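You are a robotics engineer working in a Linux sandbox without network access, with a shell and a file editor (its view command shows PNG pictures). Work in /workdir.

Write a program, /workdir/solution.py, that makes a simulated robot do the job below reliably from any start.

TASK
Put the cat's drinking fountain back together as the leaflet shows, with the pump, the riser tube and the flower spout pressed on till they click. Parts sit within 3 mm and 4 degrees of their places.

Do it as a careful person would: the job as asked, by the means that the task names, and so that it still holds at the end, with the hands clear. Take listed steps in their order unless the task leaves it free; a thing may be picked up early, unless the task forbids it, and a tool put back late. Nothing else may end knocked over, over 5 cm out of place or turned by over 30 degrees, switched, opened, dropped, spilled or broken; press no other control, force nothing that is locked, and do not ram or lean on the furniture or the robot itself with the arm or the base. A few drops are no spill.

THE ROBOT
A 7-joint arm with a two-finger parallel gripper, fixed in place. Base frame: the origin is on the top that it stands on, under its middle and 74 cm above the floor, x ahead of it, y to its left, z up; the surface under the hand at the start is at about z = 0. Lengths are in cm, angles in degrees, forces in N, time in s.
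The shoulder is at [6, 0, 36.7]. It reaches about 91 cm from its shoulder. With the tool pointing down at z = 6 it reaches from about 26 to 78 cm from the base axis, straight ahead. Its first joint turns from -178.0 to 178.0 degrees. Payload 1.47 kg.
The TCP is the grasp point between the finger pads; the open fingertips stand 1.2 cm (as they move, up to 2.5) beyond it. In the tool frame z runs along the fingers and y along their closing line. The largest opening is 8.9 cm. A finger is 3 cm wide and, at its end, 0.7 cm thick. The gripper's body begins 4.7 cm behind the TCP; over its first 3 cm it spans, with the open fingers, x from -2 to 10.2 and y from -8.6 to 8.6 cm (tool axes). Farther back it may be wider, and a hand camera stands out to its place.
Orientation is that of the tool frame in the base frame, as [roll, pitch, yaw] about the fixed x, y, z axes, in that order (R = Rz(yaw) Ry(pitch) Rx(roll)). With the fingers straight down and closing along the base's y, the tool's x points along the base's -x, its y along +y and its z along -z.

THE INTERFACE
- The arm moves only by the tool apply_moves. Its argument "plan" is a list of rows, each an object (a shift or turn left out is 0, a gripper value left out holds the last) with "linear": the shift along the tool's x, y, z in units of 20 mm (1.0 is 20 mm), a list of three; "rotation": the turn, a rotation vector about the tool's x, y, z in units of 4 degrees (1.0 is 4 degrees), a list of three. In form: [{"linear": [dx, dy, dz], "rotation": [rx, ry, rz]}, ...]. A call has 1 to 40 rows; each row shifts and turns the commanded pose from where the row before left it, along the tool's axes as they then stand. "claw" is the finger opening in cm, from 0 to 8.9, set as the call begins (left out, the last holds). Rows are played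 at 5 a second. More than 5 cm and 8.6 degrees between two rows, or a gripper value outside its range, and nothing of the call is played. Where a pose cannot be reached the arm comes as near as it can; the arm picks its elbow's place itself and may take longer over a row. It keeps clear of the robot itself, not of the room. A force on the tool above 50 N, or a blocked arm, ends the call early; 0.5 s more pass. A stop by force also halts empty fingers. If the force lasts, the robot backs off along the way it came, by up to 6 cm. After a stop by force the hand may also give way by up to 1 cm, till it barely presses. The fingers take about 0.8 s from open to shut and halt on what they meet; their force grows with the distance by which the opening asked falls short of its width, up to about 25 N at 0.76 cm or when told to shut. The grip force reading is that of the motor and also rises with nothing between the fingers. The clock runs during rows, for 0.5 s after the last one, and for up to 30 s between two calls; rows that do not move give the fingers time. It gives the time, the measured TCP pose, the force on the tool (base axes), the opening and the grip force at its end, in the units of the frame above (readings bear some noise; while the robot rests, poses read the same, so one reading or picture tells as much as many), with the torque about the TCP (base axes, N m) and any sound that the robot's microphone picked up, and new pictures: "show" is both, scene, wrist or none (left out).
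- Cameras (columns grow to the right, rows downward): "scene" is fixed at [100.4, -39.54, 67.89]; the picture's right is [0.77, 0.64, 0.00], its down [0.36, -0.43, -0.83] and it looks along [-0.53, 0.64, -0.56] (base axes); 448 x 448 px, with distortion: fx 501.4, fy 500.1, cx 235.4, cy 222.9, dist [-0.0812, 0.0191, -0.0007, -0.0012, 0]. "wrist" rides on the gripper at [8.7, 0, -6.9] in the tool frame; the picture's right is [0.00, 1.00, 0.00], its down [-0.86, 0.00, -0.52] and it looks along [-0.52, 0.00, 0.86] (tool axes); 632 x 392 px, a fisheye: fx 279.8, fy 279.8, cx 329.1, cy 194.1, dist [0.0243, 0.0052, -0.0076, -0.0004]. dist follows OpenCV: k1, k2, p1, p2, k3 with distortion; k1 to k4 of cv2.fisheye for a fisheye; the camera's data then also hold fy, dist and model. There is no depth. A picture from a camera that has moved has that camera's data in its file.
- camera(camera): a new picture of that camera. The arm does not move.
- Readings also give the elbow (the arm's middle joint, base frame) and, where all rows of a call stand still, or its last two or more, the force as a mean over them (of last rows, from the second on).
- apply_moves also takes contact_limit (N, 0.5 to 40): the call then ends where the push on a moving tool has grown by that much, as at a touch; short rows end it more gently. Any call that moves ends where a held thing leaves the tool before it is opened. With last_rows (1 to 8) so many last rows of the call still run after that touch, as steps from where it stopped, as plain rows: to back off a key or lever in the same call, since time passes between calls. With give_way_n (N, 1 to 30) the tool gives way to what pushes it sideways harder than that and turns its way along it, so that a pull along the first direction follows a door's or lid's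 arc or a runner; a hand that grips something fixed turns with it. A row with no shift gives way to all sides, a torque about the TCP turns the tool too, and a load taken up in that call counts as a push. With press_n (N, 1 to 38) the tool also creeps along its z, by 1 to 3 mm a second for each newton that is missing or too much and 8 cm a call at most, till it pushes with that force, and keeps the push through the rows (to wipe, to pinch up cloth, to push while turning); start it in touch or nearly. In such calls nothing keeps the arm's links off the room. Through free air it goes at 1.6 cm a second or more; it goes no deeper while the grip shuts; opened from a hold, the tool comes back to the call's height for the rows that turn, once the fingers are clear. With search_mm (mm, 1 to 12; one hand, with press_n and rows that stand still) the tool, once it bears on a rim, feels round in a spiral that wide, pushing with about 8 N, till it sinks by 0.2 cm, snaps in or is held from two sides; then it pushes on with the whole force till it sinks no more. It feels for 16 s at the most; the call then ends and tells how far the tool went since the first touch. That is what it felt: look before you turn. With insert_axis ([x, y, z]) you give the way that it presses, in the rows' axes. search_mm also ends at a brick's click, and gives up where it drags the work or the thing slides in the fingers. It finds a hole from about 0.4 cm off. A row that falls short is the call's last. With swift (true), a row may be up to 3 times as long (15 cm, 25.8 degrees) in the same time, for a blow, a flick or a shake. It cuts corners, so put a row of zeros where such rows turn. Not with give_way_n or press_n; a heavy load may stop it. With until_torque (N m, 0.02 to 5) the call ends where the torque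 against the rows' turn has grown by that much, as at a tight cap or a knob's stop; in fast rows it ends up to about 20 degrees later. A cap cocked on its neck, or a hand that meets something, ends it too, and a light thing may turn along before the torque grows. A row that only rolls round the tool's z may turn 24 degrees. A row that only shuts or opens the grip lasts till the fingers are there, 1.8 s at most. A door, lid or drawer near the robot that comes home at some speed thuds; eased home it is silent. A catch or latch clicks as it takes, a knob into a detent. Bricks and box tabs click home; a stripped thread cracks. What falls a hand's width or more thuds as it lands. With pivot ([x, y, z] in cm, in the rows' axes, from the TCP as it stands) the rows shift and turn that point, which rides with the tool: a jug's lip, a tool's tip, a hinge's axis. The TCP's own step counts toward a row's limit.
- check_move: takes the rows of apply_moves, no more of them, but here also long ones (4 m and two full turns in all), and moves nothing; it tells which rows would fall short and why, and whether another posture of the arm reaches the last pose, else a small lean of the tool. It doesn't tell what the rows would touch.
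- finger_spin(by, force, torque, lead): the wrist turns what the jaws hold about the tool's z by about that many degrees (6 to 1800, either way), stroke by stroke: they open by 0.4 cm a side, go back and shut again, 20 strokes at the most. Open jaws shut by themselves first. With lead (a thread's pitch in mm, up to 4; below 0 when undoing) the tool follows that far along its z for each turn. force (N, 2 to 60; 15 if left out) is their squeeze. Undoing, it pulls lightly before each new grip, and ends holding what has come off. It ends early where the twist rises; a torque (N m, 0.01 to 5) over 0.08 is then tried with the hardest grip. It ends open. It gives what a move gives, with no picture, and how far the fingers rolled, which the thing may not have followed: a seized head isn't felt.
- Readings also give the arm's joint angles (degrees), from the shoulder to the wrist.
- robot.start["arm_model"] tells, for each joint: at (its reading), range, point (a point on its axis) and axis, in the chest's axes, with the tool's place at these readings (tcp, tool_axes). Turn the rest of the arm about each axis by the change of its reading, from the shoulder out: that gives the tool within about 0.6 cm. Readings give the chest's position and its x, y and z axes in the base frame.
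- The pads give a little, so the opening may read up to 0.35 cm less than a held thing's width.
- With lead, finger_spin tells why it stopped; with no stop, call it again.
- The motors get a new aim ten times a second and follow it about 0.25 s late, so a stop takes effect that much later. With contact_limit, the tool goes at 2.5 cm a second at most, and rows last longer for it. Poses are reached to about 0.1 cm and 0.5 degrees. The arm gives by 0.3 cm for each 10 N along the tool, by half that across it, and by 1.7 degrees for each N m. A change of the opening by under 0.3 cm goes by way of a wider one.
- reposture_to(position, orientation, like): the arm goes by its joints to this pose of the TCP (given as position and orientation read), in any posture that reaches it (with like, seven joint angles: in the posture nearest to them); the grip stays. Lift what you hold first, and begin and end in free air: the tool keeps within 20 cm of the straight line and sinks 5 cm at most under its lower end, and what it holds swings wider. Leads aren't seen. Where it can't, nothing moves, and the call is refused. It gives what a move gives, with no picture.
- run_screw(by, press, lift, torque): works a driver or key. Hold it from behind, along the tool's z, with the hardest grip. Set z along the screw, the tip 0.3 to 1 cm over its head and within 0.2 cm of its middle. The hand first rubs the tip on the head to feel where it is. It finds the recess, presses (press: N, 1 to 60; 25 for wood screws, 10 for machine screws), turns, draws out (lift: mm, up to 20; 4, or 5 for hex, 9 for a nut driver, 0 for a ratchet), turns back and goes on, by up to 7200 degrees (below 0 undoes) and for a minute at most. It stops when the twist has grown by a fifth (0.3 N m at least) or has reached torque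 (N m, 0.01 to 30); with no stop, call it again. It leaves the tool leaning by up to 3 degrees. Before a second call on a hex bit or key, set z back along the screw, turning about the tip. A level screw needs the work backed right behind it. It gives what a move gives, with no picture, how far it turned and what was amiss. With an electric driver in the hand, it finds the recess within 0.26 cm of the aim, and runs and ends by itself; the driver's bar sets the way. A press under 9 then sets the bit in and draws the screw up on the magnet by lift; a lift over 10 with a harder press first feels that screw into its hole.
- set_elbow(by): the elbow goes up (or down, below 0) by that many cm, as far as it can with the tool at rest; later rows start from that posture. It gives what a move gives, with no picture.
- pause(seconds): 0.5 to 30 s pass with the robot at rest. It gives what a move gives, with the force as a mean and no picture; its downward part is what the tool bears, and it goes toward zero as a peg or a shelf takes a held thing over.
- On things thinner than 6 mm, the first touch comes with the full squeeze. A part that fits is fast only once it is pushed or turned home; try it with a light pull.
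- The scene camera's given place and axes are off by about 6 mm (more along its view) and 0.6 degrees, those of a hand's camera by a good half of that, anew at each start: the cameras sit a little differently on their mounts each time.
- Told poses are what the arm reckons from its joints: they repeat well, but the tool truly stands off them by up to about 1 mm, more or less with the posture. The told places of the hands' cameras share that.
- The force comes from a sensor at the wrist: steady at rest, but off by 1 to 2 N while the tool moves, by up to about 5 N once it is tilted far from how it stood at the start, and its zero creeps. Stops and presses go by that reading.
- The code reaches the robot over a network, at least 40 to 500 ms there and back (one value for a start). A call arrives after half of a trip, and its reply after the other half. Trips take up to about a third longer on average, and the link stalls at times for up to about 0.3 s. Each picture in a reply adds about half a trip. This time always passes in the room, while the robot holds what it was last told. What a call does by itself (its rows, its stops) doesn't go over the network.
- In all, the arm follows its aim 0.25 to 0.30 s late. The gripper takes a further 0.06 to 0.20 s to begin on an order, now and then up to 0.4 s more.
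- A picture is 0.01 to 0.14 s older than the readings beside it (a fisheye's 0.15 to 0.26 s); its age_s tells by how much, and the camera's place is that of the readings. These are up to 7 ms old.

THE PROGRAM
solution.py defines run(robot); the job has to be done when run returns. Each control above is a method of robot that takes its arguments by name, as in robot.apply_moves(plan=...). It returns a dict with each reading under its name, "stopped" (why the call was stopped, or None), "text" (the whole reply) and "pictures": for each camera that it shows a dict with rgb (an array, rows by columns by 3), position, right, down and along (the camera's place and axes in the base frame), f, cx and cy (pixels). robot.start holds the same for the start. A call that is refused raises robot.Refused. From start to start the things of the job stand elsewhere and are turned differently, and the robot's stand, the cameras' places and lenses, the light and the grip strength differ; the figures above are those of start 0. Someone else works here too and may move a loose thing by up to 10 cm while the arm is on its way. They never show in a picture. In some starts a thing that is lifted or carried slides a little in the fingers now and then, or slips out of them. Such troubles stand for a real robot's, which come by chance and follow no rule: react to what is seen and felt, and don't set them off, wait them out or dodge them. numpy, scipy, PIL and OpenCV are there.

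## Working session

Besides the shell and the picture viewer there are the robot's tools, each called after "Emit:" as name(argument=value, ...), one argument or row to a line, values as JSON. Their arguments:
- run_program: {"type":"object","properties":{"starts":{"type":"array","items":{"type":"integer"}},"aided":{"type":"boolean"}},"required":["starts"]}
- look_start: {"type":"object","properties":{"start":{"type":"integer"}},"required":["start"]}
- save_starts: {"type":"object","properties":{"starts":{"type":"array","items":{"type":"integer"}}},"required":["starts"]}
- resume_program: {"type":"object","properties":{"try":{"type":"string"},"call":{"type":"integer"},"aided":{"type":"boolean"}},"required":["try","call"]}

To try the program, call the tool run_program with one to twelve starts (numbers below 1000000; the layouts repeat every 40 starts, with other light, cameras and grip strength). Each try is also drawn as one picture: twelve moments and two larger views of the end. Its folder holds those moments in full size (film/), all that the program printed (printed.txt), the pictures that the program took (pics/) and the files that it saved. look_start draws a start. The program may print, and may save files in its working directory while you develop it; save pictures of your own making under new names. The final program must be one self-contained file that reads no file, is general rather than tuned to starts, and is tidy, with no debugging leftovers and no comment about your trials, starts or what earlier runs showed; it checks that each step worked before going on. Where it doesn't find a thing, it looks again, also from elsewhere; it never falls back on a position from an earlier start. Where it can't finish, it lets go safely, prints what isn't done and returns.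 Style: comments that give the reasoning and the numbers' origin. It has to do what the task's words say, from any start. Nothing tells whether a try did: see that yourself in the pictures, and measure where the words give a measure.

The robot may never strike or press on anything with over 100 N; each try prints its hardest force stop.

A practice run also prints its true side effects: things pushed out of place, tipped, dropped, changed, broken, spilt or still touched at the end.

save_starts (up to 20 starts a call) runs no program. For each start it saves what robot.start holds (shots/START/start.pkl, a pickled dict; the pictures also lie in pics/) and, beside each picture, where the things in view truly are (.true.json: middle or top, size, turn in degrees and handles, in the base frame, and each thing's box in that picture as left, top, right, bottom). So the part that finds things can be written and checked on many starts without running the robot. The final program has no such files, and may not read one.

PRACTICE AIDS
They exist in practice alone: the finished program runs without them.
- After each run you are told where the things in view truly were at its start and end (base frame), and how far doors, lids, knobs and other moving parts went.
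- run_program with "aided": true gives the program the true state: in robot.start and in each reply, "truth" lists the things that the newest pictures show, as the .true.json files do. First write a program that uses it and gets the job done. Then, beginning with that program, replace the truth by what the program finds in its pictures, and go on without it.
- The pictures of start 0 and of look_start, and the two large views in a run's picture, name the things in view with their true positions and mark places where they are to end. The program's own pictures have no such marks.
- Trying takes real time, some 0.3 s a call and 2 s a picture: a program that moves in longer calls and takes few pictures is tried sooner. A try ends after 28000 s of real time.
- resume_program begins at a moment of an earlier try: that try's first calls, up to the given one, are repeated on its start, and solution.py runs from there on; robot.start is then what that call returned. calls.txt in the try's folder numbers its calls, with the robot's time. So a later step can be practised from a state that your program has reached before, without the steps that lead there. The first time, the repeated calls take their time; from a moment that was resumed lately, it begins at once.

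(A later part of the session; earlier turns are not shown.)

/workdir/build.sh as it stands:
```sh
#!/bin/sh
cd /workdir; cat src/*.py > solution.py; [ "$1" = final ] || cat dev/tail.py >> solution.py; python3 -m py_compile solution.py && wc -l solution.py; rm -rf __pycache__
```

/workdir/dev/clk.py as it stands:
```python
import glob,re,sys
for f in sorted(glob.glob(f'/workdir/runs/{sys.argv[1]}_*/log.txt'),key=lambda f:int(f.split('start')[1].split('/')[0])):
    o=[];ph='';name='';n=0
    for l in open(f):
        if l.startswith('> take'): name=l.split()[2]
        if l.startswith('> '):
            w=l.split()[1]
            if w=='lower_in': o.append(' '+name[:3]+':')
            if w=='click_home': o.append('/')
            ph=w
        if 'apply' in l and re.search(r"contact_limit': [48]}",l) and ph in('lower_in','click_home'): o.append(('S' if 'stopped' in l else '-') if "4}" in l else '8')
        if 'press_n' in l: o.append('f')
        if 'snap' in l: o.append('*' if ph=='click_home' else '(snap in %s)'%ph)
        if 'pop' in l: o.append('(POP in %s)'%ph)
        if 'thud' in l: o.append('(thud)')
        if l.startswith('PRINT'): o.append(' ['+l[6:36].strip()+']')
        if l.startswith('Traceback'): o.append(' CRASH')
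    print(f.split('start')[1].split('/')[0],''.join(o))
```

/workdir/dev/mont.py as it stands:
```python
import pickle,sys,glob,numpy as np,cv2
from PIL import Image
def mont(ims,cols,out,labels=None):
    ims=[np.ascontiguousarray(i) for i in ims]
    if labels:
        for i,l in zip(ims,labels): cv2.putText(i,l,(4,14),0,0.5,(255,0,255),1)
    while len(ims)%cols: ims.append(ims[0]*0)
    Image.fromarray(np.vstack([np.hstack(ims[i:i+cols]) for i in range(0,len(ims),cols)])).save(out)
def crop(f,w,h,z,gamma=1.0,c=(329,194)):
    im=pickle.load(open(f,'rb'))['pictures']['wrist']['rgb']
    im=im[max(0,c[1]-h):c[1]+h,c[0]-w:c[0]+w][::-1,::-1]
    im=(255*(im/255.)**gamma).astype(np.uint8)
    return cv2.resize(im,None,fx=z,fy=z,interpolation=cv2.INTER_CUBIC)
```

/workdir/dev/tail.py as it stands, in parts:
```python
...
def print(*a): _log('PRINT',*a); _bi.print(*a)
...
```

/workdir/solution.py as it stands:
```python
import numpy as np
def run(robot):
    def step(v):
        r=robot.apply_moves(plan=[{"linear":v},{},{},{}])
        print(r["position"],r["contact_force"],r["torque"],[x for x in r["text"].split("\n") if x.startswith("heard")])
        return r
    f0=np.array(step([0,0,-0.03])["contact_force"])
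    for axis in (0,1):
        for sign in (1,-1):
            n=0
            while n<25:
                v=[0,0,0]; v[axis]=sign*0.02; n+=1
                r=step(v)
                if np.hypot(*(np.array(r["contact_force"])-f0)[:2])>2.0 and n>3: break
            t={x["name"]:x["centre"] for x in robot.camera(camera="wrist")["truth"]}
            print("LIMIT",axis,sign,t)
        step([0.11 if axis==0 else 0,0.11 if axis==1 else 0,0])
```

Emit:
resume_program(
  try="047_start104",
  call=154,
  aided=true,
)

```text
start 104: the program ran to its end; ended at 329 s after 49 calls; force stops 0; side effects: cf filter is still touched; picture: runs/048_start104/film.png
truly, at the start (base frame, cm): fountain basin middle [50.0, -23.1, 3.6], turned 180.0 degrees; foam block middle [35.5, -6.9, 1.4], turned -5.0 degrees; filter carrier middle [68.0, -0.1, 1.0], turned -147.0 degrees; carbon filter middle [9.7, -33.1, 1.2], turned -168.0 degrees; steel drinking lid middle [31.1, -24.1, 1.4], turned 179.0 degrees; cordless pump middle [41.5, -5.9, 2.0], turned -49.0 degrees; riser tube middle [62.5, -18.6, 3.5], turned 143.0 degrees; flower spout middle [42.3, -37.6, 1.4], turned -77.0 degrees; leaflet middle [52.4, -54.6, 13.3], turned -175.0 degrees
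truly, at the end (base frame, cm): fountain basin middle [50.0, -23.1, 3.6], turned 180.0 degrees; filter carrier middle [50.0, -23.0, 5.2], turned -180.0 degrees; carbon filter middle [50.0, -23.0, 5.8], turned -120.0 degrees; steel drinking lid middle [31.1, -24.1, 1.4], turned 179.0 degrees; riser tube middle [50.0, -23.1, 7.1], turned 100.0 degrees; flower spout middle [42.3, -37.6, 1.4], turned -77.0 degrees; leaflet middle [52.4, -54.6, 13.3], turned -175.0 degrees
1, 0.0] []
[49.82, -22.94, 8.23] [2.1, -0.7, 0.0] [-0.11, -0.04, 0.0] []
LIMIT 0 -1 {'fountain basin': [50.0, -23.1, 3.6], 'foam block': [46.6, -23.1, 2.0], 'filter carrier': [49.9, -23.1, 5.2], 'carbon filter': [49.8, -23.0, 5.7], 'steel drinking lid': [31.1, -24.1, 1.4], 'cordless pump': [50.0, -23.1, 2.6], 'riser tube': [50.0, -23.1, 7.1], 'flower spout': [42.3, -37.6, 1.4], 'leaflet': [52.4, -54.6, 13.3]}
[49.92, -23.11, 8.22] [0.0, 0.5, 0.1] [-0.05, 0.0, 0.0] []
[49.92, -23.1, 8.22] [-0.2, 0.4, 0.0] [-0.06, -0.02, 0.01] []
[49.92, -23.1, 8.22] [-0.1, 0.5, -0.2] [-0.07, -0.02, 0.0] []
[49.85, -23.17, 8.23] [0.5, 0.4, 0.2] [-0.02, 0.0, -0.01] []
[49.85, -23.17, 8.23] [0.4, 0.9, 0.4] [-0.08, -0.02, 0.0] []
[49.85, -23.17, 8.22] [0.4, 0.7, -0.1] [-0.06, -0.02, -0.01] []
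[49.85, -23.23, 8.19] [1.4, 2.1, 0.0] [0.05, -0.03, 0.0] []
LIMIT 1 1 {'fountain basin': [50.0, -23.1, 3.6], 'foam block': [46.6, -23.1, 2.0], 'filter carrier': [49.9, -23.2, 5.2], 'carbon filter': [49.8, -23.3, 5.7], 'steel drinking lid': [31.1, -24.1, 1.4], 'cordless pump': [50.0, -23.1, 2.6], 'riser tube': [50.0, -23.1, 7.1], 'flower spout': [42.3, -37.6, 1.4], 'leaflet': [52.4, -54.6, 13.3]}
[49.86, -23.24, 8.19] [1.7, 2.4, -0.3] [-0.03, -0.02, 0.0] []
[49.87, -23.24, 8.24] [0.8, 1.1, -0.1] [-0.04, 0.0, -0.01] []
[49.82, -23.14, 8.24] [0.6, 0.5, -0.1] [-0.08, 0.02, -0.01] []
[49.93, -23.1, 8.24] [0.0, 0.7, 0.1] [-0.1, 0.01, 0.0] []
[49.93, -23.11, 8.24] [0.0, 0.7, -0.2] [-0.1, 0.0, -0.01] []
[49.93, -23.11, 8.24] [0.1, 0.7, -0.2] [-0.1, 0.02, -0.01] []
[49.97, -23.03, 8.19] [-0.1, 0.3, 0.3] [0.0, 0.0, 0.0] []
[49.96, -23.04, 8.19] [0.2, 0.4, -0.1] [-0.04, 0.03, -0.01] []
[50.03, -22.9, 8.21] [-0.1, 0.1, -0.2] [-0.02, -0.03, -0.01] []
[50.02, -22.9, 8.21] [0.1, 0.3, 0.4] [-0.03, 0.0, -0.01] []
[50.02, -22.9, 8.21] [0.2, 0.1, 0.1] [0.0, 0.02, -0.01] []
[50.09, -22.87, 8.21] [-0.3, 0.1, 0.3] [-0.02, -0.02, 0.0] []
[50.09, -22.87, 8.21] [-0.1, 0.2, 0.2] [-0.02, -0.01, 0.0] []
[50.09, -22.87, 8.21] [-0.2, 0.5, 0.2] [-0.05, -0.03, 0.0] []
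[50.1, -22.84, 8.22] [-0.1, -2.6, 0.1] [-0.01, 0.0, 0.0] []
LIMIT 1 -1 {'fountain basin': [50.0, -23.1, 3.6], 'foam block': [46.6, -23.1, 2.0], 'filter carrier': [50.0, -23.0, 5.2], 'carbon filter': [50.1, -22.9, 5.7], 'steel drinking lid': [31.1, -24.1, 1.4], 'cordless pump': [50.0, -23.1, 2.6], 'riser tube': [50.0, -23.1, 7.1], 'flower spout': [42.3, -37.6, 1.4], 'leaflet': [52.4, -54.6, 13.3]}
[49.98, -22.96, 8.29] [0.2, 0.2, -0.2] [-0.04, 0.02, 0.0] []
```

```bash
cd /workdir; ./build.sh; grep -B1 LIMIT runs/048_start104/printed.txt | sed "s/'fountain basin.*'filter carrier'/carrier/; s/'steel.*//"
```

```text
1656 solution.py
[50.23, -23.23, 8.23] [-2.3, 2.1, -0.3] [0.0, 0.06, 0.0] []
LIMIT 0 1 {carrier: [50.1, -23.2, 5.2], 'carbon filter': [50.2, -23.3, 5.7], 
--
[49.82, -22.94, 8.23] [2.1, -0.7, 0.0] [-0.11, -0.04, 0.0] []
LIMIT 0 -1 {carrier: [49.9, -23.1, 5.2], 'carbon filter': [49.8, -23.0, 5.7], 
--
[49.85, -23.23, 8.19] [1.4, 2.1, 0.0] [0.05, -0.03, 0.0] []
LIMIT 1 1 {carrier: [49.9, -23.2, 5.2], 'carbon filter': [49.8, -23.3, 5.7], 
--
[50.1, -22.84, 8.22] [-0.1, -2.6, 0.1] [-0.01, 0.0, 0.0] []
LIMIT 1 -1 {carrier: [50.0, -23.0, 5.2], 'carbon filter': [50.1, -22.9, 5.7], 
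```

Emit:
run_program(
  starts=[110,111,112,113,114,115,116,117,118,119,120,121],
)

```text
start 110: the program ran to its end; ended at 352 s after 226 calls; force stops 0; side effects: none; picture: runs/049_start110/film.png
truly, at the start (base frame, cm): fountain basin middle [51.1, 26.0, 3.6], turned -4.0 degrees; foam block middle [72.5, 17.6, 1.4], turned 129.0 degrees; filter carrier middle [24.7, 23.3, 1.0], turned 2.0 degrees; carbon filter middle [88.7, 9.0, 1.2], turned -24.0 degrees; steel drinking lid middle [70.5, 30.5, 1.4], turned 0.0 degrees; cordless pump middle [37.6, 20.0, 2.0], turned 36.0 degrees; riser tube middle [43.9, -1.3, 3.5], turned -142.0 degrees; flower spout middle [56.1, 9.6, 1.4], turned -165.0 degrees
truly, at the end (base frame, cm): fountain basin middle [51.1, 25.9, 3.6], turned -4.0 degrees; steel drinking lid middle [51.2, 26.0, 8.1], turned -4.0 degrees; flower spout middle [51.1, 26.0, 11.2], turned -96.0 degrees; leaflet middle [46.0, 55.6, 13.3], turned 1.0 degrees

start 111: the program ran to its end; ended at 366 s after 245 calls; force stops 0; side effects: none; picture: runs/049_start111/film.png
truly, at the start (base frame, cm): fountain basin middle [41.6, -33.8, 3.6], turned 176.0 degrees; foam block middle [54.8, -35.2, 1.4], turned -98.0 degrees; filter carrier middle [74.7, -30.3, 1.0], turned -171.0 degrees; carbon filter middle [-1.1, -30.9, 1.2], turned 167.0 degrees; steel drinking lid middle [20.2, -38.0, 1.4], turned -175.0 degrees; cordless pump middle [32.8, -20.4, 2.0], turned -52.0 degrees; riser tube middle [29.9, -12.7, 3.5], turned -101.0 degrees; flower spout middle [48.6, -12.8, 1.4], turned -93.0 degrees
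truly, at the end (base frame, cm): fountain basin middle [41.6, -33.8, 3.6], turned 176.0 degrees; steel drinking lid middle [41.7, -33.8, 8.1], turned 176.0 degrees; flower spout middle [41.6, -33.8, 11.2], turned -141.0 degrees; leaflet middle [38.6, -63.0, 13.3], turned 173.0 degrees

start 112: the program ran to its end; ended at 356 s after 239 calls; force stops 0; side effects: none; picture: runs/049_start112/film.png
truly, at the start (base frame, cm): fountain basin middle [42.5, -9.1, 3.6], turned -160.0 degrees; foam block middle [25.6, -14.9, 1.4], turned 32.0 degrees; filter carrier middle [66.5, -35.5, 1.0], turned 147.0 degrees; carbon filter middle [6.5, -19.9, 1.2], turned 173.0 degrees; steel drinking lid middle [26.9, -34.8, 1.4], turned 178.0 degrees; cordless pump middle [67.3, -16.7, 2.0], turned -106.0 degrees; riser tube middle [51.1, -40.5, 3.5], turned -6.0 degrees; flower spout middle [49.9, -33.9, 1.4], turned -170.0 degrees
truly, at the end (base frame, cm): fountain basin middle [42.5, -9.1, 3.6], turned -160.0 degrees; steel drinking lid middle [42.5, -9.1, 8.1], turned -175.0 degrees; flower spout middle [42.5, -9.1, 11.2], turned -159.0 degrees

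start 113: the program ran to its end; ended at 365 s after 238 calls; force stops 0; side effects: none; picture: runs/049_start113/film.png
truly, at the start (base frame, cm): fountain basin middle [31.8, 23.5, 3.6], turned 36.0 degrees; foam block middle [53.2, 10.2, 1.4], turned -91.0 degrees; filter carrier middle [65.0, 40.1, 1.0], turned -161.0 degrees; carbon filter middle [14.5, -15.8, 1.2], turned -110.0 degrees; steel drinking lid middle [37.5, -5.0, 1.4], turned -144.0 degrees; cordless pump middle [51.6, 21.5, 2.0], turned 51.0 degrees; riser tube middle [54.1, 31.9, 3.5], turned 12.0 degrees; flower spout middle [45.0, 10.1, 1.4], turned 140.0 degrees; leaflet middle [67.1, -9.3, 13.3], turned -133.0 degrees
truly, at the end (base frame, cm): fountain basin middle [31.8, 23.5, 3.6], turned 36.0 degrees; steel drinking lid middle [31.8, 23.6, 8.1], turned -114.0 degrees; flower spout middle [31.8, 23.5, 11.2], turned 170.0 degrees
the filter was moved

start 114: the program ran to its end; ended at 548 s after 331 calls; force stops 0; side effects: none; picture: runs/049_start114/film.png
truly, at the start (base frame, cm): fountain basin middle [51.4, -26.9, 3.6], turned -3.0 degrees; foam block middle [54.4, -14.2, 1.4], turned -43.0 degrees; filter carrier middle [77.7, -31.8, 1.0], turned 151.0 degrees; carbon filter middle [4.1, -33.9, 1.2], turned -147.0 degrees; steel drinking lid middle [25.3, -36.0, 1.4], turned 180.0 degrees; cordless pump middle [37.9, -17.3, 2.0], turned -36.0 degrees; riser tube middle [64.0, -11.5, 3.5], turned -172.0 degrees; flower spout middle [51.7, -41.6, 1.4], turned 92.0 degrees
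truly, at the end (base frame, cm): fountain basin middle [51.4, -26.9, 3.6], turned -3.0 degrees; steel drinking lid middle [51.5, -27.0, 8.1], turned -138.0 degrees; flower spout middle [51.4, -26.9, 11.2], turned 177.0 degrees; leaflet middle [49.9, -59.8, 13.3], turned -177.0 degrees
the part slipped out of the fingers
the filter was moved
the part slipped out of the fingers

start 115: the program ran to its end; ended at 463 s after 280 calls; force stops 0; side effects: none; picture: runs/049_start115/film.png
truly, at the start (base frame, cm): fountain basin middle [39.1, -41.4, 3.6], turned 0.0 degrees; foam block middle [20.3, -51.4, 1.4], turned 112.0 degrees; filter carrier middle [36.1, -5.7, 1.0], turned -107.0 degrees; carbon filter middle [21.1, -65.0, 1.2], turned -83.0 degrees; steel drinking lid middle [40.5, -60.5, 1.4], turned -90.0 degrees; cordless pump middle [18.3, -23.4, 2.0], turned 112.0 degrees; riser tube middle [26.3, -40.0, 3.5], turned -68.0 degrees; flower spout middle [46.2, -24.2, 1.4], turned 102.0 degrees; leaflet middle [64.8, -44.0, 13.3], turned -86.0 degrees; fern middle [56.0, 4.0, 17.0], turned 40.0 degrees
truly, at the end (base frame, cm): fountain basin middle [39.1, -41.4, 3.6], turned 0.0 degrees; steel drinking lid middle [39.2, -41.5, 8.1], turned -74.0 degrees; flower spout middle [39.1, -41.4, 11.2], turned -134.0 degrees; leaflet middle [64.8, -44.0, 13.3], turned -86.0 degrees
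the part slipped out of the fingers

start 116: the program ran to its end; ended at 385 s after 225 calls; force stops 0; side effects: none; picture: runs/049_start116/film.png
truly, at the start (base frame, cm): fountain basin middle [43.9, 27.6, 3.6], turned -5.0 degrees; foam block middle [30.7, 35.1, 1.4], turned -3.0 degrees; filter carrier middle [15.7, 32.7, 1.0], turned 20.0 degrees; carbon filter middle [75.4, 13.6, 1.2], turned -25.0 degrees; steel drinking lid middle [64.2, 34.4, 1.4], turned 0.0 degrees; cordless pump middle [30.1, 28.0, 2.0], turned 91.0 degrees; riser tube middle [34.2, 11.1, 3.5], turned -3.0 degrees; flower spout middle [34.5, 42.1, 1.4], turned 46.0 degrees
truly, at the end (base frame, cm): fountain basin middle [43.9, 27.6, 3.6], turned -5.0 degrees; steel drinking lid middle [44.0, 27.6, 8.1], turned 9.0 degrees; flower spout middle [43.9, 27.6, 11.2], turned 84.0 degrees; leaflet middle [39.4, 58.5, 13.3], turned -1.0 degrees
the pump was moved
the arm finds no way

start 117: the program ran to its end; ended at 497 s after 269 calls; force stops 0; side effects: none; picture: runs/049_start117/film.png
truly, at the start (base frame, cm): fountain basin middle [37.4, 21.1, 3.6], turned 152.0 degrees; foam block middle [56.7, 16.6, 1.4], turned 169.0 degrees; filter carrier middle [10.5, 39.6, 1.0], turned 25.0 degrees; carbon filter middle [78.9, 40.6, 1.2], turned -11.0 degrees; steel drinking lid middle [60.5, 40.5, 1.4], turned 0.0 degrees; cordless pump middle [44.2, 45.1, 2.0], turned -44.0 degrees; riser tube middle [27.2, 41.6, 3.5], turned 176.0 degrees; flower spout middle [14.4, 23.3, 1.4], turned 127.0 degrees
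truly, at the end (base frame, cm): fountain basin middle [37.4, 21.1, 3.6], turned 152.0 degrees; steel drinking lid middle [37.5, 21.1, 8.1], turned 2.0 degrees; flower spout middle [37.4, 21.1, 11.2], turned 105.0 degrees

start 118: the program ran to its end; ended at 440 s after 245 calls; force stops 0; side effects: none; picture: runs/049_start118/film.png
truly, at the start (base frame, cm): fountain basin middle [55.0, 19.5, 3.6], turned -6.0 degrees; foam block middle [41.5, 49.8, 1.4], turned 137.0 degrees; filter carrier middle [21.0, 38.3, 1.0], turned -5.0 degrees; carbon filter middle [84.9, 16.4, 1.2], turned 23.0 degrees; steel drinking lid middle [63.7, 41.3, 1.4], turned 5.0 degrees; cordless pump middle [30.3, 19.6, 2.0], turned 25.0 degrees; riser tube middle [39.7, 27.6, 3.5], turned 19.0 degrees; flower spout middle [41.8, 34.6, 1.4], turned 165.0 degrees
truly, at the end (base frame, cm): fountain basin middle [55.0, 19.5, 3.6], turned -6.0 degrees; steel drinking lid middle [55.1, 19.5, 8.1], turned -6.0 degrees; flower spout middle [55.0, 19.5, 11.2], turned 126.0 degrees

start 119: the program ran to its end; ended at 409 s after 251 calls; force stops 0; side effects: none; picture: runs/049_start119/film.png
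truly, at the start (base frame, cm): fountain basin middle [40.4, -9.8, 3.6], turned 109.0 degrees; foam block middle [0.1, -40.2, 1.4], turned -142.0 degrees; filter carrier middle [62.5, -38.0, 1.0], turned 149.0 degrees; carbon filter middle [-3.4, -19.1, 1.2], turned 178.0 degrees; steel drinking lid middle [16.5, -31.9, 1.4], turned -166.0 degrees; cordless pump middle [36.1, -37.8, 2.0], turned -178.0 degrees; riser tube middle [30.3, -42.4, 3.5], turned 34.0 degrees; flower spout middle [46.5, -41.8, 1.4], turned -100.0 degrees
truly, at the end (base frame, cm): fountain basin middle [40.4, -9.8, 3.6], turned 109.0 degrees; steel drinking lid middle [40.5, -9.8, 8.1], turned -100.0 degrees; flower spout middle [40.4, -9.8, 11.2], turned -115.0 degrees

start 120: the program ran to its end; ended at 478 s after 260 calls; force stops 0; side effects: none; picture: runs/049_start120/film.png
truly, at the start (base frame, cm): fountain basin middle [38.8, 33.3, 3.6], turned -101.0 degrees; foam block middle [36.6, 19.1, 1.4], turned 85.0 degrees; filter carrier middle [10.0, 39.6, 1.0], turned 0.0 degrees; carbon filter middle [78.1, 28.2, 1.2], turned 9.0 degrees; steel drinking lid middle [60.3, 40.7, 1.4], turned 0.0 degrees; cordless pump middle [38.6, 50.0, 2.0], turned -158.0 degrees; riser tube middle [46.7, 13.9, 3.5], turned 8.0 degrees; flower spout middle [28.6, 16.5, 1.4], turned 37.0 degrees
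truly, at the end (base frame, cm): fountain basin middle [38.8, 33.3, 3.6], turned -101.0 degrees; steel drinking lid middle [38.8, 33.4, 8.1], turned 18.0 degrees; flower spout middle [38.8, 33.3, 11.2], turned 80.0 degrees; leaflet middle [36.0, 64.5, 13.3], turned -1.0 degrees

start 121: the program ran to its end; ended at 374 s after 251 calls; force stops 0; side effects: none; picture: runs/049_start121/film.png
truly, at the start (base frame, cm): fountain basin middle [33.9, -41.7, 3.6], turned -27.0 degrees; foam block middle [29.5, -24.0, 1.4], turned -33.0 degrees; filter carrier middle [64.1, -33.8, 1.0], turned -149.0 degrees; carbon filter middle [-8.5, -29.5, 1.2], turned -177.0 degrees; steel drinking lid middle [10.6, -39.4, 1.4], turned -172.0 degrees; cordless pump middle [28.5, -17.9, 2.0], turned 112.0 degrees; riser tube middle [35.8, -18.6, 3.5], turned -156.0 degrees; flower spout middle [45.5, -20.1, 1.4], turned 48.0 degrees; leaflet middle [35.4, -65.2, 13.3], turned -178.0 degrees
truly, at the end (base frame, cm): fountain basin middle [33.9, -41.7, 3.6], turned -27.0 degrees; steel drinking lid middle [34.0, -41.8, 8.1], turned -147.0 degrees; flower spout middle [33.9, -41.7, 11.2], turned 19.0 degrees; leaflet middle [35.4, -65.2, 13.3], turned -178.0 degrees
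the filter is no longer where it was
```

```bash
cd /workdir; python3 dev/clk.py 049
```

```text
110  pum:-/S* foa:Sf tub:-/S* car:-S fil:-S lid:S flo:-/S*
111  pum:-/S* foa:Sf tub:-/S* car:-S fil:-S lid:S flo:-/S*
112  pum:S-/S* foa:Sf tub:-/S* car:-S fil:-S lid:S flo:-/S*
113  pum:-/S* foa:Sf tub:-/S* car:-S [the filter was moved] fil:-S lid:S flo:-/S*
114  pum:-/S* foa:S tub:-/S* car:-S [the part slipped out of the fi] [the filter was moved] [the part slipped out of the fi] fil:-S lid:S flo:-/S*
115  pum:S-/S* foa:Sf tub:S-/S* [the part slipped out of the fi] car:-S fil:-S lid:S flo:S-/S*
116  [the pump was moved] pum:-/S* foa:Sf tub:-/S* [the arm finds no way] car:-S fil:-S lid:S flo:-/S*
117  pum:-/S* foa:Sf tub:-/S* car:-S fil:-S lid:S flo:-/S*
118  pum:SSSS-/S* foa:Sf tub:-/S* car:-S fil:-S lid:S flo:-/S*
119  pum:S/S* foa:S tub:-/S* car:-S fil:-S lid:S flo:S-/S*
120  pum:-/S* foa:S tub:-/S* car:-S fil:-S lid:S flo:-/S*
121  pum:S-/S* foa:Sf tub:-/S* car:-S [the filter is no longer where] fil:-S lid:S flo:-/S*
```

Emit:
run_program(
  starts=[122,123,124,125,126,127,128,129,130,131,132,133],
)

```text
start 122: the program ran to its end; ended at 358 s after 247 calls; force stops 0; side effects: none; picture: runs/050_start122/film.png
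truly, at the start (base frame, cm): fountain basin middle [45.7, 5.9, 3.6], turned 33.0 degrees; foam block middle [61.0, 0.7, 1.4], turned 71.0 degrees; filter carrier middle [67.4, 18.8, 1.0], turned -140.0 degrees; carbon filter middle [14.9, -26.6, 1.2], turned -105.0 degrees; steel drinking lid middle [32.7, -15.3, 1.4], turned -135.0 degrees; cordless pump middle [67.3, -2.5, 2.0], turned 144.0 degrees; riser tube middle [51.0, -16.7, 3.5], turned -151.0 degrees; flower spout middle [52.7, 24.5, 1.4], turned 162.0 degrees; leaflet middle [70.1, -20.5, 13.3], turned -136.0 degrees
truly, at the end (base frame, cm): fountain basin middle [45.7, 5.9, 3.6], turned 33.0 degrees; steel drinking lid middle [45.8, 5.9, 8.1], turned -102.0 degrees; flower spout middle [45.7, 5.9, 11.2], turned 123.0 degrees; leaflet middle [70.1, -20.5, 13.3], turned -136.0 degrees

start 123: the program ran to its end; ended at 559 s after 334 calls; force stops 0; side effects: none; picture: runs/050_start123/film.png
truly, at the start (base frame, cm): fountain basin middle [41.7, 12.2, 3.6], turned 53.0 degrees; foam block middle [19.4, -8.5, 1.4], turned 47.0 degrees; filter carrier middle [73.3, 17.8, 1.0], turned -158.0 degrees; carbon filter middle [21.7, -33.2, 1.2], turned -156.0 degrees; steel drinking lid middle [38.1, -18.2, 1.4], turned -135.0 degrees; cordless pump middle [50.5, -4.4, 2.0], turned -144.0 degrees; riser tube middle [52.4, 23.0, 3.5], turned 49.0 degrees; flower spout middle [61.0, 3.6, 1.4], turned -46.0 degrees; leaflet middle [65.9, -22.8, 13.3], turned -129.0 degrees
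truly, at the end (base frame, cm): fountain basin middle [41.7, 12.2, 3.6], turned 53.0 degrees; steel drinking lid middle [41.8, 12.3, 8.1], turned -112.0 degrees; flower spout middle [41.7, 12.2, 11.2], turned -35.0 degrees
the part slipped out of the fingers
the part slipped out of the fingers

start 124: the program ran to its end; ended at 334 s after 220 calls; force stops 0; side effects: none; picture: runs/050_start124/film.png
truly, at the start (base frame, cm): fountain basin middle [33.3, -1.7, 3.6], turned 82.0 degrees; foam block middle [38.9, -26.4, 1.4], turned -149.0 degrees; filter carrier middle [60.1, -23.7, 1.0], turned 165.0 degrees; carbon filter middle [-4.2, -28.7, 1.2], turned 148.0 degrees; steel drinking lid middle [23.7, -26.7, 1.4], turned 2.0 degrees; cordless pump middle [44.2, -23.7, 2.0], turned 84.0 degrees; riser tube middle [44.3, -29.7, 3.5], turned 136.0 degrees; flower spout middle [53.3, -3.4, 1.4], turned 66.0 degrees; leaflet middle [38.8, -50.2, 13.3], turned -176.0 degrees
truly, at the end (base frame, cm): fountain basin middle [33.3, -1.7, 3.6], turned 82.0 degrees; steel drinking lid middle [33.3, -1.8, 8.1], turned 53.0 degrees; flower spout middle [33.3, -1.7, 11.2], turned 84.0 degrees

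start 125: the program ran to its end; ended at 375 s after 237 calls; force stops 0; side effects: none; picture: runs/050_start125/film.png
truly, at the start (base frame, cm): fountain basin middle [40.3, -4.4, 3.6], turned 160.0 degrees; foam block middle [45.8, -28.1, 1.4], turned 169.0 degrees; filter carrier middle [78.2, -17.0, 1.0], turned 159.0 degrees; carbon filter middle [7.3, -30.5, 1.2], turned 171.0 degrees; steel drinking lid middle [27.1, -29.6, 1.4], turned -180.0 degrees; cordless pump middle [45.7, -37.6, 2.0], turned -13.0 degrees; riser tube middle [62.5, -25.6, 3.5], turned -2.0 degrees; flower spout middle [56.8, -3.3, 1.4], turned -14.0 degrees; leaflet middle [47.0, -53.8, 13.3], turned -173.0 degrees
truly, at the end (base frame, cm): fountain basin middle [40.3, -4.4, 3.6], turned 160.0 degrees; steel drinking lid middle [40.4, -4.4, 8.1], turned -125.0 degrees; flower spout middle [40.3, -4.4, 11.2], turned -18.0 degrees

start 126: the program ran to its end; ended at 491 s after 275 calls; force stops 0; side effects: none; picture: runs/050_start126/film.png
truly, at the start (base frame, cm): fountain basin middle [44.5, -25.8, 3.6], turned -174.0 degrees; foam block middle [35.6, -10.3, 1.4], turned 154.0 degrees; filter carrier middle [75.5, -30.9, 1.0], turned -154.0 degrees; carbon filter middle [7.0, -23.7, 1.2], turned -175.0 degrees; steel drinking lid middle [24.5, -35.5, 1.4], turned 180.0 degrees; cordless pump middle [45.2, -12.7, 2.0], turned 11.0 degrees; riser tube middle [45.7, -40.8, 3.5], turned 162.0 degrees; flower spout middle [58.1, -15.4, 1.4], turned -96.0 degrees
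truly, at the end (base frame, cm): fountain basin middle [44.5, -25.8, 3.6], turned -174.0 degrees; steel drinking lid middle [44.6, -25.8, 8.1], turned 155.0 degrees; flower spout middle [44.5, -25.8, 11.2], turned -142.0 degrees; leaflet middle [45.7, -57.7, 13.3], turned 175.0 degrees
the part slipped out of the fingers

start 127: the program ran to its end; ended at 349 s after 230 calls; force stops 0; side effects: none; picture: runs/050_start127/film.png
truly, at the start (base frame, cm): fountain basin middle [34.7, -18.4, 3.6], turned -104.0 degrees; foam block middle [33.8, -33.6, 1.4], turned 40.0 degrees; filter carrier middle [67.9, -40.4, 1.0], turned -169.0 degrees; carbon filter middle [11.3, -24.2, 1.2], turned -180.0 degrees; steel drinking lid middle [20.6, -42.4, 1.4], turned 180.0 degrees; cordless pump middle [43.0, -44.4, 2.0], turned -6.0 degrees; riser tube middle [65.9, -14.2, 3.5], turned -91.0 degrees; flower spout middle [43.4, -34.1, 1.4], turned 16.0 degrees; leaflet middle [45.4, -64.2, 13.3], turned 180.0 degrees
truly, at the end (base frame, cm): fountain basin middle [34.7, -18.4, 3.6], turned -104.0 degrees; steel drinking lid middle [34.8, -18.5, 8.1], turned -179.0 degrees; flower spout middle [34.7, -18.4, 11.2], turned 30.0 degrees

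start 128: the program ran to its end; ended at 416 s after 226 calls; force stops 0; side effects: none; picture: runs/050_start128/film.png
truly, at the start (base frame, cm): fountain basin middle [50.4, -10.8, 3.6], turned -11.0 degrees; foam block middle [46.7, -26.2, 1.4], turned -151.0 degrees; filter carrier middle [71.6, -12.6, 1.0], turned -180.0 degrees; carbon filter middle [23.3, 0.0, 1.2], turned -155.0 degrees; steel drinking lid middle [29.5, -20.5, 1.4], turned 180.0 degrees; cordless pump middle [76.0, 9.4, 2.0], turned -117.0 degrees; riser tube middle [52.5, -24.7, 3.5], turned -166.0 degrees; flower spout middle [64.2, 10.4, 1.4], turned 102.0 degrees; leaflet middle [54.5, -42.0, 13.3], turned 179.0 degrees
truly, at the end (base frame, cm): fountain basin middle [50.4, -10.8, 3.6], turned -11.0 degrees; steel drinking lid middle [50.5, -10.8, 8.1], turned -176.0 degrees; flower spout middle [50.4, -10.8, 11.2], turned 79.0 degrees; leaflet middle [54.5, -42.0, 13.3], turned 179.0 degrees

start 129: the program ran to its end; ended at 454 s after 261 calls; force stops 0; side effects: none; picture: runs/050_start129/film.png
truly, at the start (base frame, cm): fountain basin middle [49.6, -24.2, 3.6], turned 178.0 degrees; foam block middle [65.5, -11.8, 1.4], turned -40.0 degrees; filter carrier middle [80.2, -27.5, 1.0], turned 153.0 degrees; carbon filter middle [21.0, -12.3, 1.2], turned -176.0 degrees; steel drinking lid middle [29.8, -31.2, 1.4], turned -178.0 degrees; cordless pump middle [62.7, -39.0, 2.0], turned 117.0 degrees; riser tube middle [44.4, -10.8, 3.5], turned 79.0 degrees; flower spout middle [64.6, -28.6, 1.4], turned 166.0 degrees
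truly, at the end (base frame, cm): fountain basin middle [49.6, -24.2, 3.6], turned 178.0 degrees; steel drinking lid middle [49.6, -24.1, 8.1], turned -167.0 degrees; flower spout middle [49.6, -24.2, 11.2], turned 132.0 degrees; leaflet middle [55.4, -56.3, 13.3], turned 179.0 degrees

start 130: the program ran to its end; ended at 513 s after 263 calls; force stops 0; side effects: none; picture: runs/050_start130/film.png
truly, at the start (base frame, cm): fountain basin middle [47.1, 8.5, 3.6], turned -40.0 degrees; foam block middle [61.9, 13.4, 1.4], turned 131.0 degrees; filter carrier middle [66.6, 27.3, 1.0], turned -127.0 degrees; carbon filter middle [19.9, -21.8, 1.2], turned -161.0 degrees; steel drinking lid middle [42.4, -14.8, 1.4], turned -135.0 degrees; cordless pump middle [47.2, 35.9, 2.0], turned -88.0 degrees; riser tube middle [38.1, 20.9, 3.5], turned -21.0 degrees; flower spout middle [57.9, -2.3, 1.4], turned -147.0 degrees
truly, at the end (base frame, cm): fountain basin middle [47.1, 8.5, 3.6], turned -40.0 degrees; steel drinking lid middle [47.1, 8.5, 8.1], turned -114.0 degrees; flower spout middle [47.1, 8.5, 11.2], turned -84.0 degrees; leaflet middle [78.4, -13.3, 13.3], turned -135.0 degrees
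the pump was moved
the part slipped out of the fingers

start 131: the program ran to its end; ended at 511 s after 349 calls; force stops 0; side effects: none; picture: runs/050_start131/film.png
truly, at the start (base frame, cm): fountain basin middle [37.8, -29.7, 3.6], turned -174.0 degrees; foam block middle [12.3, -51.1, 1.4], turned 84.0 degrees; filter carrier middle [68.0, -25.8, 1.0], turned 180.0 degrees; carbon filter middle [-5.1, -28.3, 1.2], turned 149.0 degrees; steel drinking lid middle [16.3, -36.2, 1.4], turned -170.0 degrees; cordless pump middle [36.8, -9.3, 2.0], turned -142.0 degrees; riser tube middle [33.3, -42.3, 3.5], turned 158.0 degrees; flower spout middle [45.6, -44.9, 1.4], turned 179.0 degrees
truly, at the end (base frame, cm): fountain basin middle [37.8, -29.7, 3.6], turned -174.0 degrees; steel drinking lid middle [37.9, -29.8, 8.1], turned -128.0 degrees; flower spout middle [37.8, -29.7, 11.2], turned 141.0 degrees; leaflet middle [38.8, -65.6, 13.3], turned 178.0 degrees
the part slipped out of the fingers

start 132: the program ran to its end; ended at 327 s after 208 calls; force stops 0; side effects: none; picture: runs/050_start132/film.png
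truly, at the start (base frame, cm): fountain basin middle [44.1, -31.4, 3.6], turned 178.0 degrees; foam block middle [26.1, -15.4, 1.4], turned -172.0 degrees; filter carrier middle [70.1, -22.5, 1.0], turned -156.0 degrees; carbon filter middle [6.6, -24.9, 1.2], turned 172.0 degrees; steel drinking lid middle [24.5, -40.5, 1.4], turned 180.0 degrees; cordless pump middle [39.8, -14.1, 2.0], turned -171.0 degrees; riser tube middle [31.7, -52.3, 3.5], turned 30.0 degrees; flower spout middle [48.5, -49.8, 1.4], turned 160.0 degrees
truly, at the end (base frame, cm): fountain basin middle [44.1, -31.4, 3.6], turned 178.0 degrees; steel drinking lid middle [44.2, -31.4, 8.1], turned -152.0 degrees; flower spout middle [44.1, -31.4, 11.2], turned 134.0 degrees; leaflet middle [44.9, -65.8, 13.3], turned 178.0 degrees

start 133: the program ran to its end; ended at 359 s after 239 calls; force stops 0; side effects: none; picture: runs/050_start133/film.png
truly, at the start (base frame, cm): fountain basin middle [44.6, 1.9, 3.6], turned 136.0 degrees; foam block middle [31.5, -4.0, 1.4], turned 25.0 degrees; filter carrier middle [26.5, 25.8, 1.0], turned -22.0 degrees; carbon filter middle [59.8, -35.6, 1.2], turned -69.0 degrees; steel drinking lid middle [66.8, -4.4, 1.4], turned -45.0 degrees; cordless pump middle [42.3, 19.3, 2.0], turned -105.0 degrees; riser tube middle [60.9, 10.7, 3.5], turned 38.0 degrees; flower spout middle [24.8, 4.9, 1.4], turned -164.0 degrees; leaflet middle [64.2, 26.5, 13.3], turned -46.0 degrees
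truly, at the end (base frame, cm): fountain basin middle [44.6, 1.9, 3.6], turned 136.0 degrees; steel drinking lid middle [44.7, 1.9, 8.1], turned -44.0 degrees; flower spout middle [44.6, 1.9, 11.2], turned 140.0 degrees; leaflet middle [64.2, 26.5, 13.3], turned -46.0 degrees
```

```bash
cd /workdir; python3 dev/clk.py 050
```

```text
122  pum:-/S* foa:Sf tub:-/S* car:-S fil:-S lid:S flo:-/S*
123  [the part slipped out of the fi] pum:S-/S* foa:Sf tub:-/S* [the part slipped out of the fi] car:-S fil:-S lid:S flo:-/S*
124  pum:SS-/S* foa:S tub:-/S* car:-S fil:-S lid:S flo:-/S*
125  pum:S-/S* foa:S tub:-/S* car:-S fil:-S lid:S flo:S-/S*
126  pum:-/S* foa:S tub:-/S* [the part slipped out of the fi] car:-S fil:-S lid:S flo:-/S*
127  pum:S-/S* foa:S tub:-/S* car:-S fil:-S lid:S flo:-/S*
128  pum:-/S* foa:Sf tub:-/S* car:-S fil:-S lid:S flo:-/S*
129  pum:-/S* foa:S tub:-/S* car:-S fil:-S lid:S flo:-/S*
130  [the pump was moved] pum:S-/S* foa:Sf tub:-/S* [the part slipped out of the fi] car:-S fil:-S lid:S flo:-/S*
131  pum:SSSSSSSSSSSSSS-/S* foa:Sf tub:S-/S* car:-S [the part slipped out of the fi] fil:-S lid:S flo:-/S*
132  pum:-/S* foa:S tub:-/S* car:-S fil:-S lid:S flo:-/S*
133  pum:S-/S* foa:Sf tub:-/S* car:-S fil:-S lid:S flo:-/S*
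```

```bash
cd /workdir; grep -n "fit basin\|locate basin\|plant" runs/050_start131/log.txt | head -8 | cut -c1-200; ./lg 050 131 "> take pump" 26 | cut -c1-200; ./lg 050 131 "> lower_in" 75 | grep "STOP\|hold\|fit\|snap\|release" | cut -c1-170 | sed -n '1,6p;24,40p'
```

```text
15:    fit basin 4 sup 0.99 at [ 37.83 -29.85   0.  ] moved [-0.02 -0.05  0.  ] [0. 0. 0.] 
26:    fit basin 8 sup 0.99 at [ 37.77 -29.86   0.  ] moved [-0.06 -0.01  0.  ] [0. 0. 0.] 
27:    locate basin sup 0.98 at [ 37.75 -29.87   0.  ] from [ 37.77 -29.86   0.  ] 
28:    fit basin 8 sup 0.98 at [ 37.77 -29.86   0.  ] moved [0.01 0.   0.  ] [ 0.    0.   -0.66] 
43:    plant [ 78.5 -56.    0. ] None missing [] mount [ 0.07 -0.15  0.05  0.11 -0.61  0.71]
65:    fit basin 1 sup 1.00 at [ 37.76 -29.86   0.  ] moved [-0.01 -0.    0.  ] [ 0.    0.   -0.06] 
147:    fit basin 1 sup 0.94 at [ 37.78 -29.87   0.  ] moved [ 0.02 -0.01  0.  ] [ 0.    0.   -0.04] 
175:    fit basin 1 sup 0.81 at [ 37.73 -29.96   0.  ] moved [-0.06 -0.09  0.  ] [ 0.    0.   -0.17] 
> take pump
> choose_grasp pump
 grasp spin 54 lean 0 roll 0.00 r 32.6 rest 0 3.4 0.4 True
 #32 apply 1 {'claw': 5.4} t 40.0 [37.81, -29.83, 14.96] F [0.3, 0.1, 0.2] T [-0.02, 0.04, 0.0] gap 5.4
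 #34 apply 32 t 47.1 [37.26, -9.49, 12.83] F [0.0, 0.2, -0.1] T [-0.04, 0.0, 0.0] gap 5.4
 fit pump 1 sup 1.00 at [36.79 -9.44 0.] moved [-0.42 0.03 0.] [0. 0. -0.2]  p10
 #36 apply 12 {'cl': 4.009756683257146} t 50.2 [36.87, -9.43, 7.88] F [0.2, 0.2, 0.1] T [-0.04, 0.03, 0.0] gap 5.4
 fit pump 1 sup 1.00 at [36.77 -9.44 0.] moved [-0.02 -0.01 0.] [0. 0. -0.63]  p11
 #38 apply 11 {'cl': 4.013089966258208} t 53.2 [36.83, -9.41, 3.76] F [0.1, 0.2, 0.3] T [-0.03, 0.02, 0.0] gap 5.4
 fit pump 1 sup 1.00 at [36.78 -9.47 0.] moved [0.01 -0.03 0.] [0. 0. 0.33]  p12
 #40 apply 1 {'claw': 0.0} t 54.5 [36.83, -9.41, 3.76] F [0.0, 0.0, 0.4] T [-0.02, -0.01, 0.0] gap 3.41
 #41 apply 6 t 56.3 [36.78, -9.4, 6.72] F [0.1, 0.1, -0.8] T [-0.02, 0.01, 0.0] gap 3.41
 hold pump [0.76, 0.15, 0.2, 0.18] moved [0. -0. -0.03] [0. 0. -0.]  p13
> put_in
 #44 apply 14 t 59.9 [37.74, -29.9, 13.43] F [-0.2, 0.2, -0.8] T [-0.04, -0.03, 0.0] gap 3.41
 hold pump [0.76, 0.76, 0.14, 0.15] moved [-0. 0. 0.07] [-0. -0. 0.]  p14
 fit basin 1 sup 1.00 at [37.76 -29.86 0.] moved [-0.01 -0. 0.] [0. 0. -0.06] 
 #46 apply 17 {'cl': 4.006170668880423} t 64.1 [37.76, -29.89, 6.4] F [-0.2, 0.0, -0.8] T [0.0, -0.03, 0.01] gap 3.41
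 hold pump [0.79, 0.26, 0.35, 0.27] moved [0. -0. -0.02] [-0. -0. -0.]  p15
> lower_in
 #48 apply 6 t 66.0 [37.77, -29.93, 5.51] F [-0.5, 0.5, -0.7] T [-0.08, -0.07, 0.0] gap 3.41
 #49 apply 8 {'cl': 4} t 67.4 [37.84, -29.84, 5.2] F [0.2, 0.5, -0.2] T [-0.01, -0.03, 0.01] gap 3.41 STOP4
 hold pump [0.15, 0.72, 0.22, 0.18] moved [-0. 0. 0.29] [-0. -0. 0.]  p16
 #51 apply 3 t 68.8 [37.82, -29.85, 5.2] F [0.2, 0.7, -0.5] T [-0.01, -0.01, 0.02] gap 3.41
 #52 apply 3 t 70.0 [37.83, -29.85, 5.5] F [0.3, 0.2, -0.6] T [-0.03, 0.04, 0.0] gap 3.41
 #53 apply 6 {'cl': 4} t 71.6 [37.8, -29.79, 5.11] F [-0.2, 0.3, -0.6] T [-0.01, -0.02, 0.01] gap 3.41 STOP5
 #49 apply 8 {'cl': 4} t 67.4 [37.84, -29.84, 5.2] F [0.2, 0.5, -0.2] T [-0.01, -0.03, 0.01] gap 3.41 STOP4
 hold pump [0.15, 0.72, 0.22, 0.18] moved [-0. 0. 0.29] [-0. -0. 0.]  p16
 #53 apply 6 {'cl': 4} t 71.6 [37.8, -29.79, 5.11] F [-0.2, 0.3, -0.6] T [-0.01, -0.02, 0.01] gap 3.41 STOP5
 hold pump [0.69, 0.23, 0.21, 0.17] moved [-0. 0. -0.01] [0. 0. 0.]  p17
 #57 apply 6 {'cl': 4} t 75.6 [37.87, -29.89, 5.26] F [0.0, 0.5, 0.1] T [0.0, -0.03, 0.0] gap 3.41 STOP4
 hold pump [0.72, 0.34, 0.23, 0.26] moved [-0. 0. 0.02] [0. 0. 0.]  p18
 hold pump [0.69, 0.34, 0.27, 0.22] moved [0. 0. 0.02] [0. -0. 0.]  p27
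 #97 apply 6 {'cl': 4} t 117.8 [37.7, -29.96, 5.3] F [0.1, 0.7, -0.2] T [-0.01, 0.0, 0.01] gap 3.41 STOP4
 hold pump [0.51, 0.37, 0.38, 0.21] moved [0. 0. -0.05] [0. -0. 0.]  p28
 #101 apply 7 {'cl': 4} t 122.2 [38.01, -29.95, 5.33] F [-0.6, 0.2, 0.0] T [-0.01, -0.04, 0.01] gap 3.41 STOP4
 hold pump [0.64, 0.4, 0.25, 0.43] moved [0. 0. -0.01] [0. 0. 0.]  p29
> release
 fit pump 1 sup 0.50 at [37.76 -29.86 0.76] moved [-0. -0. 0.16] [-0.16 -0.23 -0.9]  p30
 fit basin 1 sup 0.94 at [37.78 -29.87 0.] moved [0.02 -0.01 0.] [0. 0. -0.04] 
 #113 apply 11 {'cl': 4} t 141.7 [37.83, -29.87, 6.12] F [-0.1, 0.2, 0.7] T [-0.03, -0.01, 0.0] gap 2.4 heard: snap STOP6
```

```bash
cd /workdir; ./lg 050 131 "> lower_in" 85 | grep "'cl'" | cut -c1-120 | awk '{print $1,$8,$9,$10,$12,$13,$14,$NF}' | head -17; cat dev/m1.py | head -20; python3 dev/m1.py 050_start131 3 15 16 29
```

```text
#49 [37.84, -29.84, 5.2] [0.2, 0.5, -0.2] STOP4
#53 [37.8, -29.79, 5.11] [-0.2, 0.3, -0.6] STOP5
#57 [37.87, -29.89, 5.26] [0.0, 0.5, 0.1] STOP4
#61 [37.88, -29.81, 5.18] [-0.2, 0.0, 0.0] STOP5
#65 [37.76, -29.85, 5.21] [0.0, 0.4, 0.3] STOP5
#69 [37.96, -29.9, 5.29] [-0.7, 0.3, 0.2] STOP4
#73 [37.83, -29.73, 5.11] [-0.3, 0.3, -0.5] STOP5
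#77 [37.78, -29.97, 5.31] [0.0, 0.7, -0.2] STOP3
#81 [37.94, -29.82, 5.26] [-1.0, 0.2, -0.3] STOP5
#85 [37.72, -29.8, 5.21] [0.1, 0.0, -0.4] STOP5
#89 [37.9, -29.96, 5.32] [-0.1, 0.9, -0.1] STOP3
#93 [37.83, -29.69, 5.2] [-0.6, -0.6, 0.1] STOP5
#97 [37.7, -29.96, 5.3] [0.1, 0.7, -0.2] STOP4
#101 [38.01, -29.95, 5.33] [-0.6, 0.2, 0.0] STOP4
#105 [37.73, -29.72, 4.96] [0.3, -2.2, 0.2] 3.41
#112 [37.78, -29.79, 6.75] [-0.2, 0.2, 0.1] 2.4
#113 [37.83, -29.87, 6.12] [-0.1, 0.2, 0.7] STOP
import sys; sys.path.insert(0,'/workdir/dev')
from mont import *
run=sys.argv[1]; ids=[int(a) for a in sys.argv[3:]]
ims=[pickle.load(open(f'/workdir/runs/{run}/p{i:03d}.pkl','rb'))['pictures']['wrist']['rgb'][::-1,::-1] for i in ids]
mont(ims,int(sys.argv[2]),'/tmp/m.png',[str(i) for i in ids])
```

View /tmp/m.png

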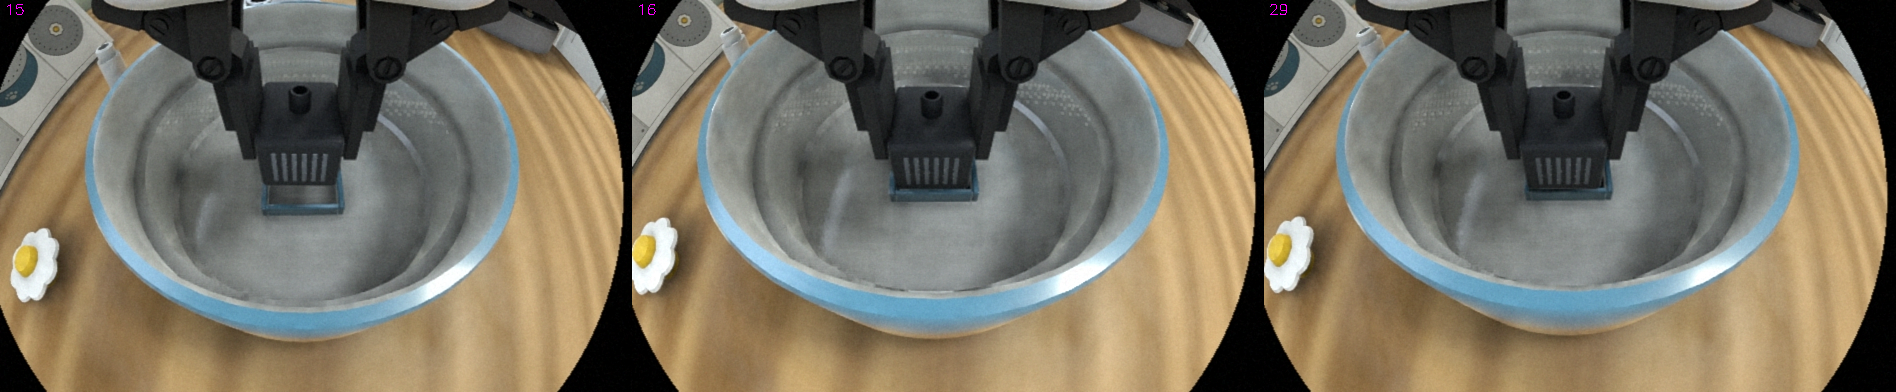

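```bash
cd /workdir; cat > dev/slips.py <<'E'
import glob,re
for f in sorted(glob.glob('/workdir/runs/04[2579]_*/log.txt')+glob.glob('/workdir/runs/05*_*/log.txt')):
    L=open(f).read().split('\n'); name='';ph=''
    for i,l in enumerate(L):
        if l.startswith('> take'): name=l.split()[2]
        if l.startswith('> '): ph=l.split()[1]
        if l.startswith('PRINT the part slipped'):
            mv=[x for x in L[:i] if ' apply ' in x][-1]
            b=[x for x in L[:i] if 'fit basin' in x][-1]
            bp=[float(v) for v in re.search(r'at \[([^\]]*)\]',b).group(1).split()]
            p=[float(v) for v in re.search(r't [\d.]+ \[([^\]]*)\]',mv).group(1).split(',')]
            ex=[x for x in L[i:] if 'grasp spin' in x][0].split()
            print(f.split('/')[3],name,ph,'z',p[2],'from basin %.0f'%((p[0]-bp[0])**2+(p[1]-bp[1])**2)**.5,'thud' if 'thud' in mv else '','next grasp lean',ex[4],'direct',ex[-1])
E
python3 dev/slips.py
```

```text
045_start79 carrier choose_spot z 6.56 from basin 31  next grasp lean 10 direct False
045_start84 lid choose_grasp z 7.31 from basin 27  next grasp lean 0 direct True
045_start85 carrier choose_spot z 6.44 from basin 26  next grasp lean 0 direct True
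045_start88 pump put_in z 13.43 from basin 25  next grasp lean 30 direct False
047_start106 filter choose_spot z 6.48 from basin 42  next grasp lean 0 direct True
047_start108 filter put_in z 16.89 from basin 34 thud next grasp lean 0 direct True
049_start114 filter choose_grasp z 6.71 from basin 48  next grasp lean 0 direct True
049_start114 filter choose_grasp z 6.74 from basin 50  next grasp lean 0 direct True
049_start115 carrier choose_grasp z 6.55 from basin 35  next grasp lean 20 direct False
050_start123 pump choose_grasp z 6.8 from basin 19  next grasp lean 0 direct True
050_start123 carrier choose_grasp z 6.13 from basin 20  next grasp lean 0 direct True
050_start126 carrier set_down z 4.89 from basin 28  next grasp lean 0 direct True
050_start130 carrier choose_grasp z 6.05 from basin 27  next grasp lean 0 direct True
050_start131 filter put_in z 16.66 from basin 17  next grasp lean 2 direct False
```

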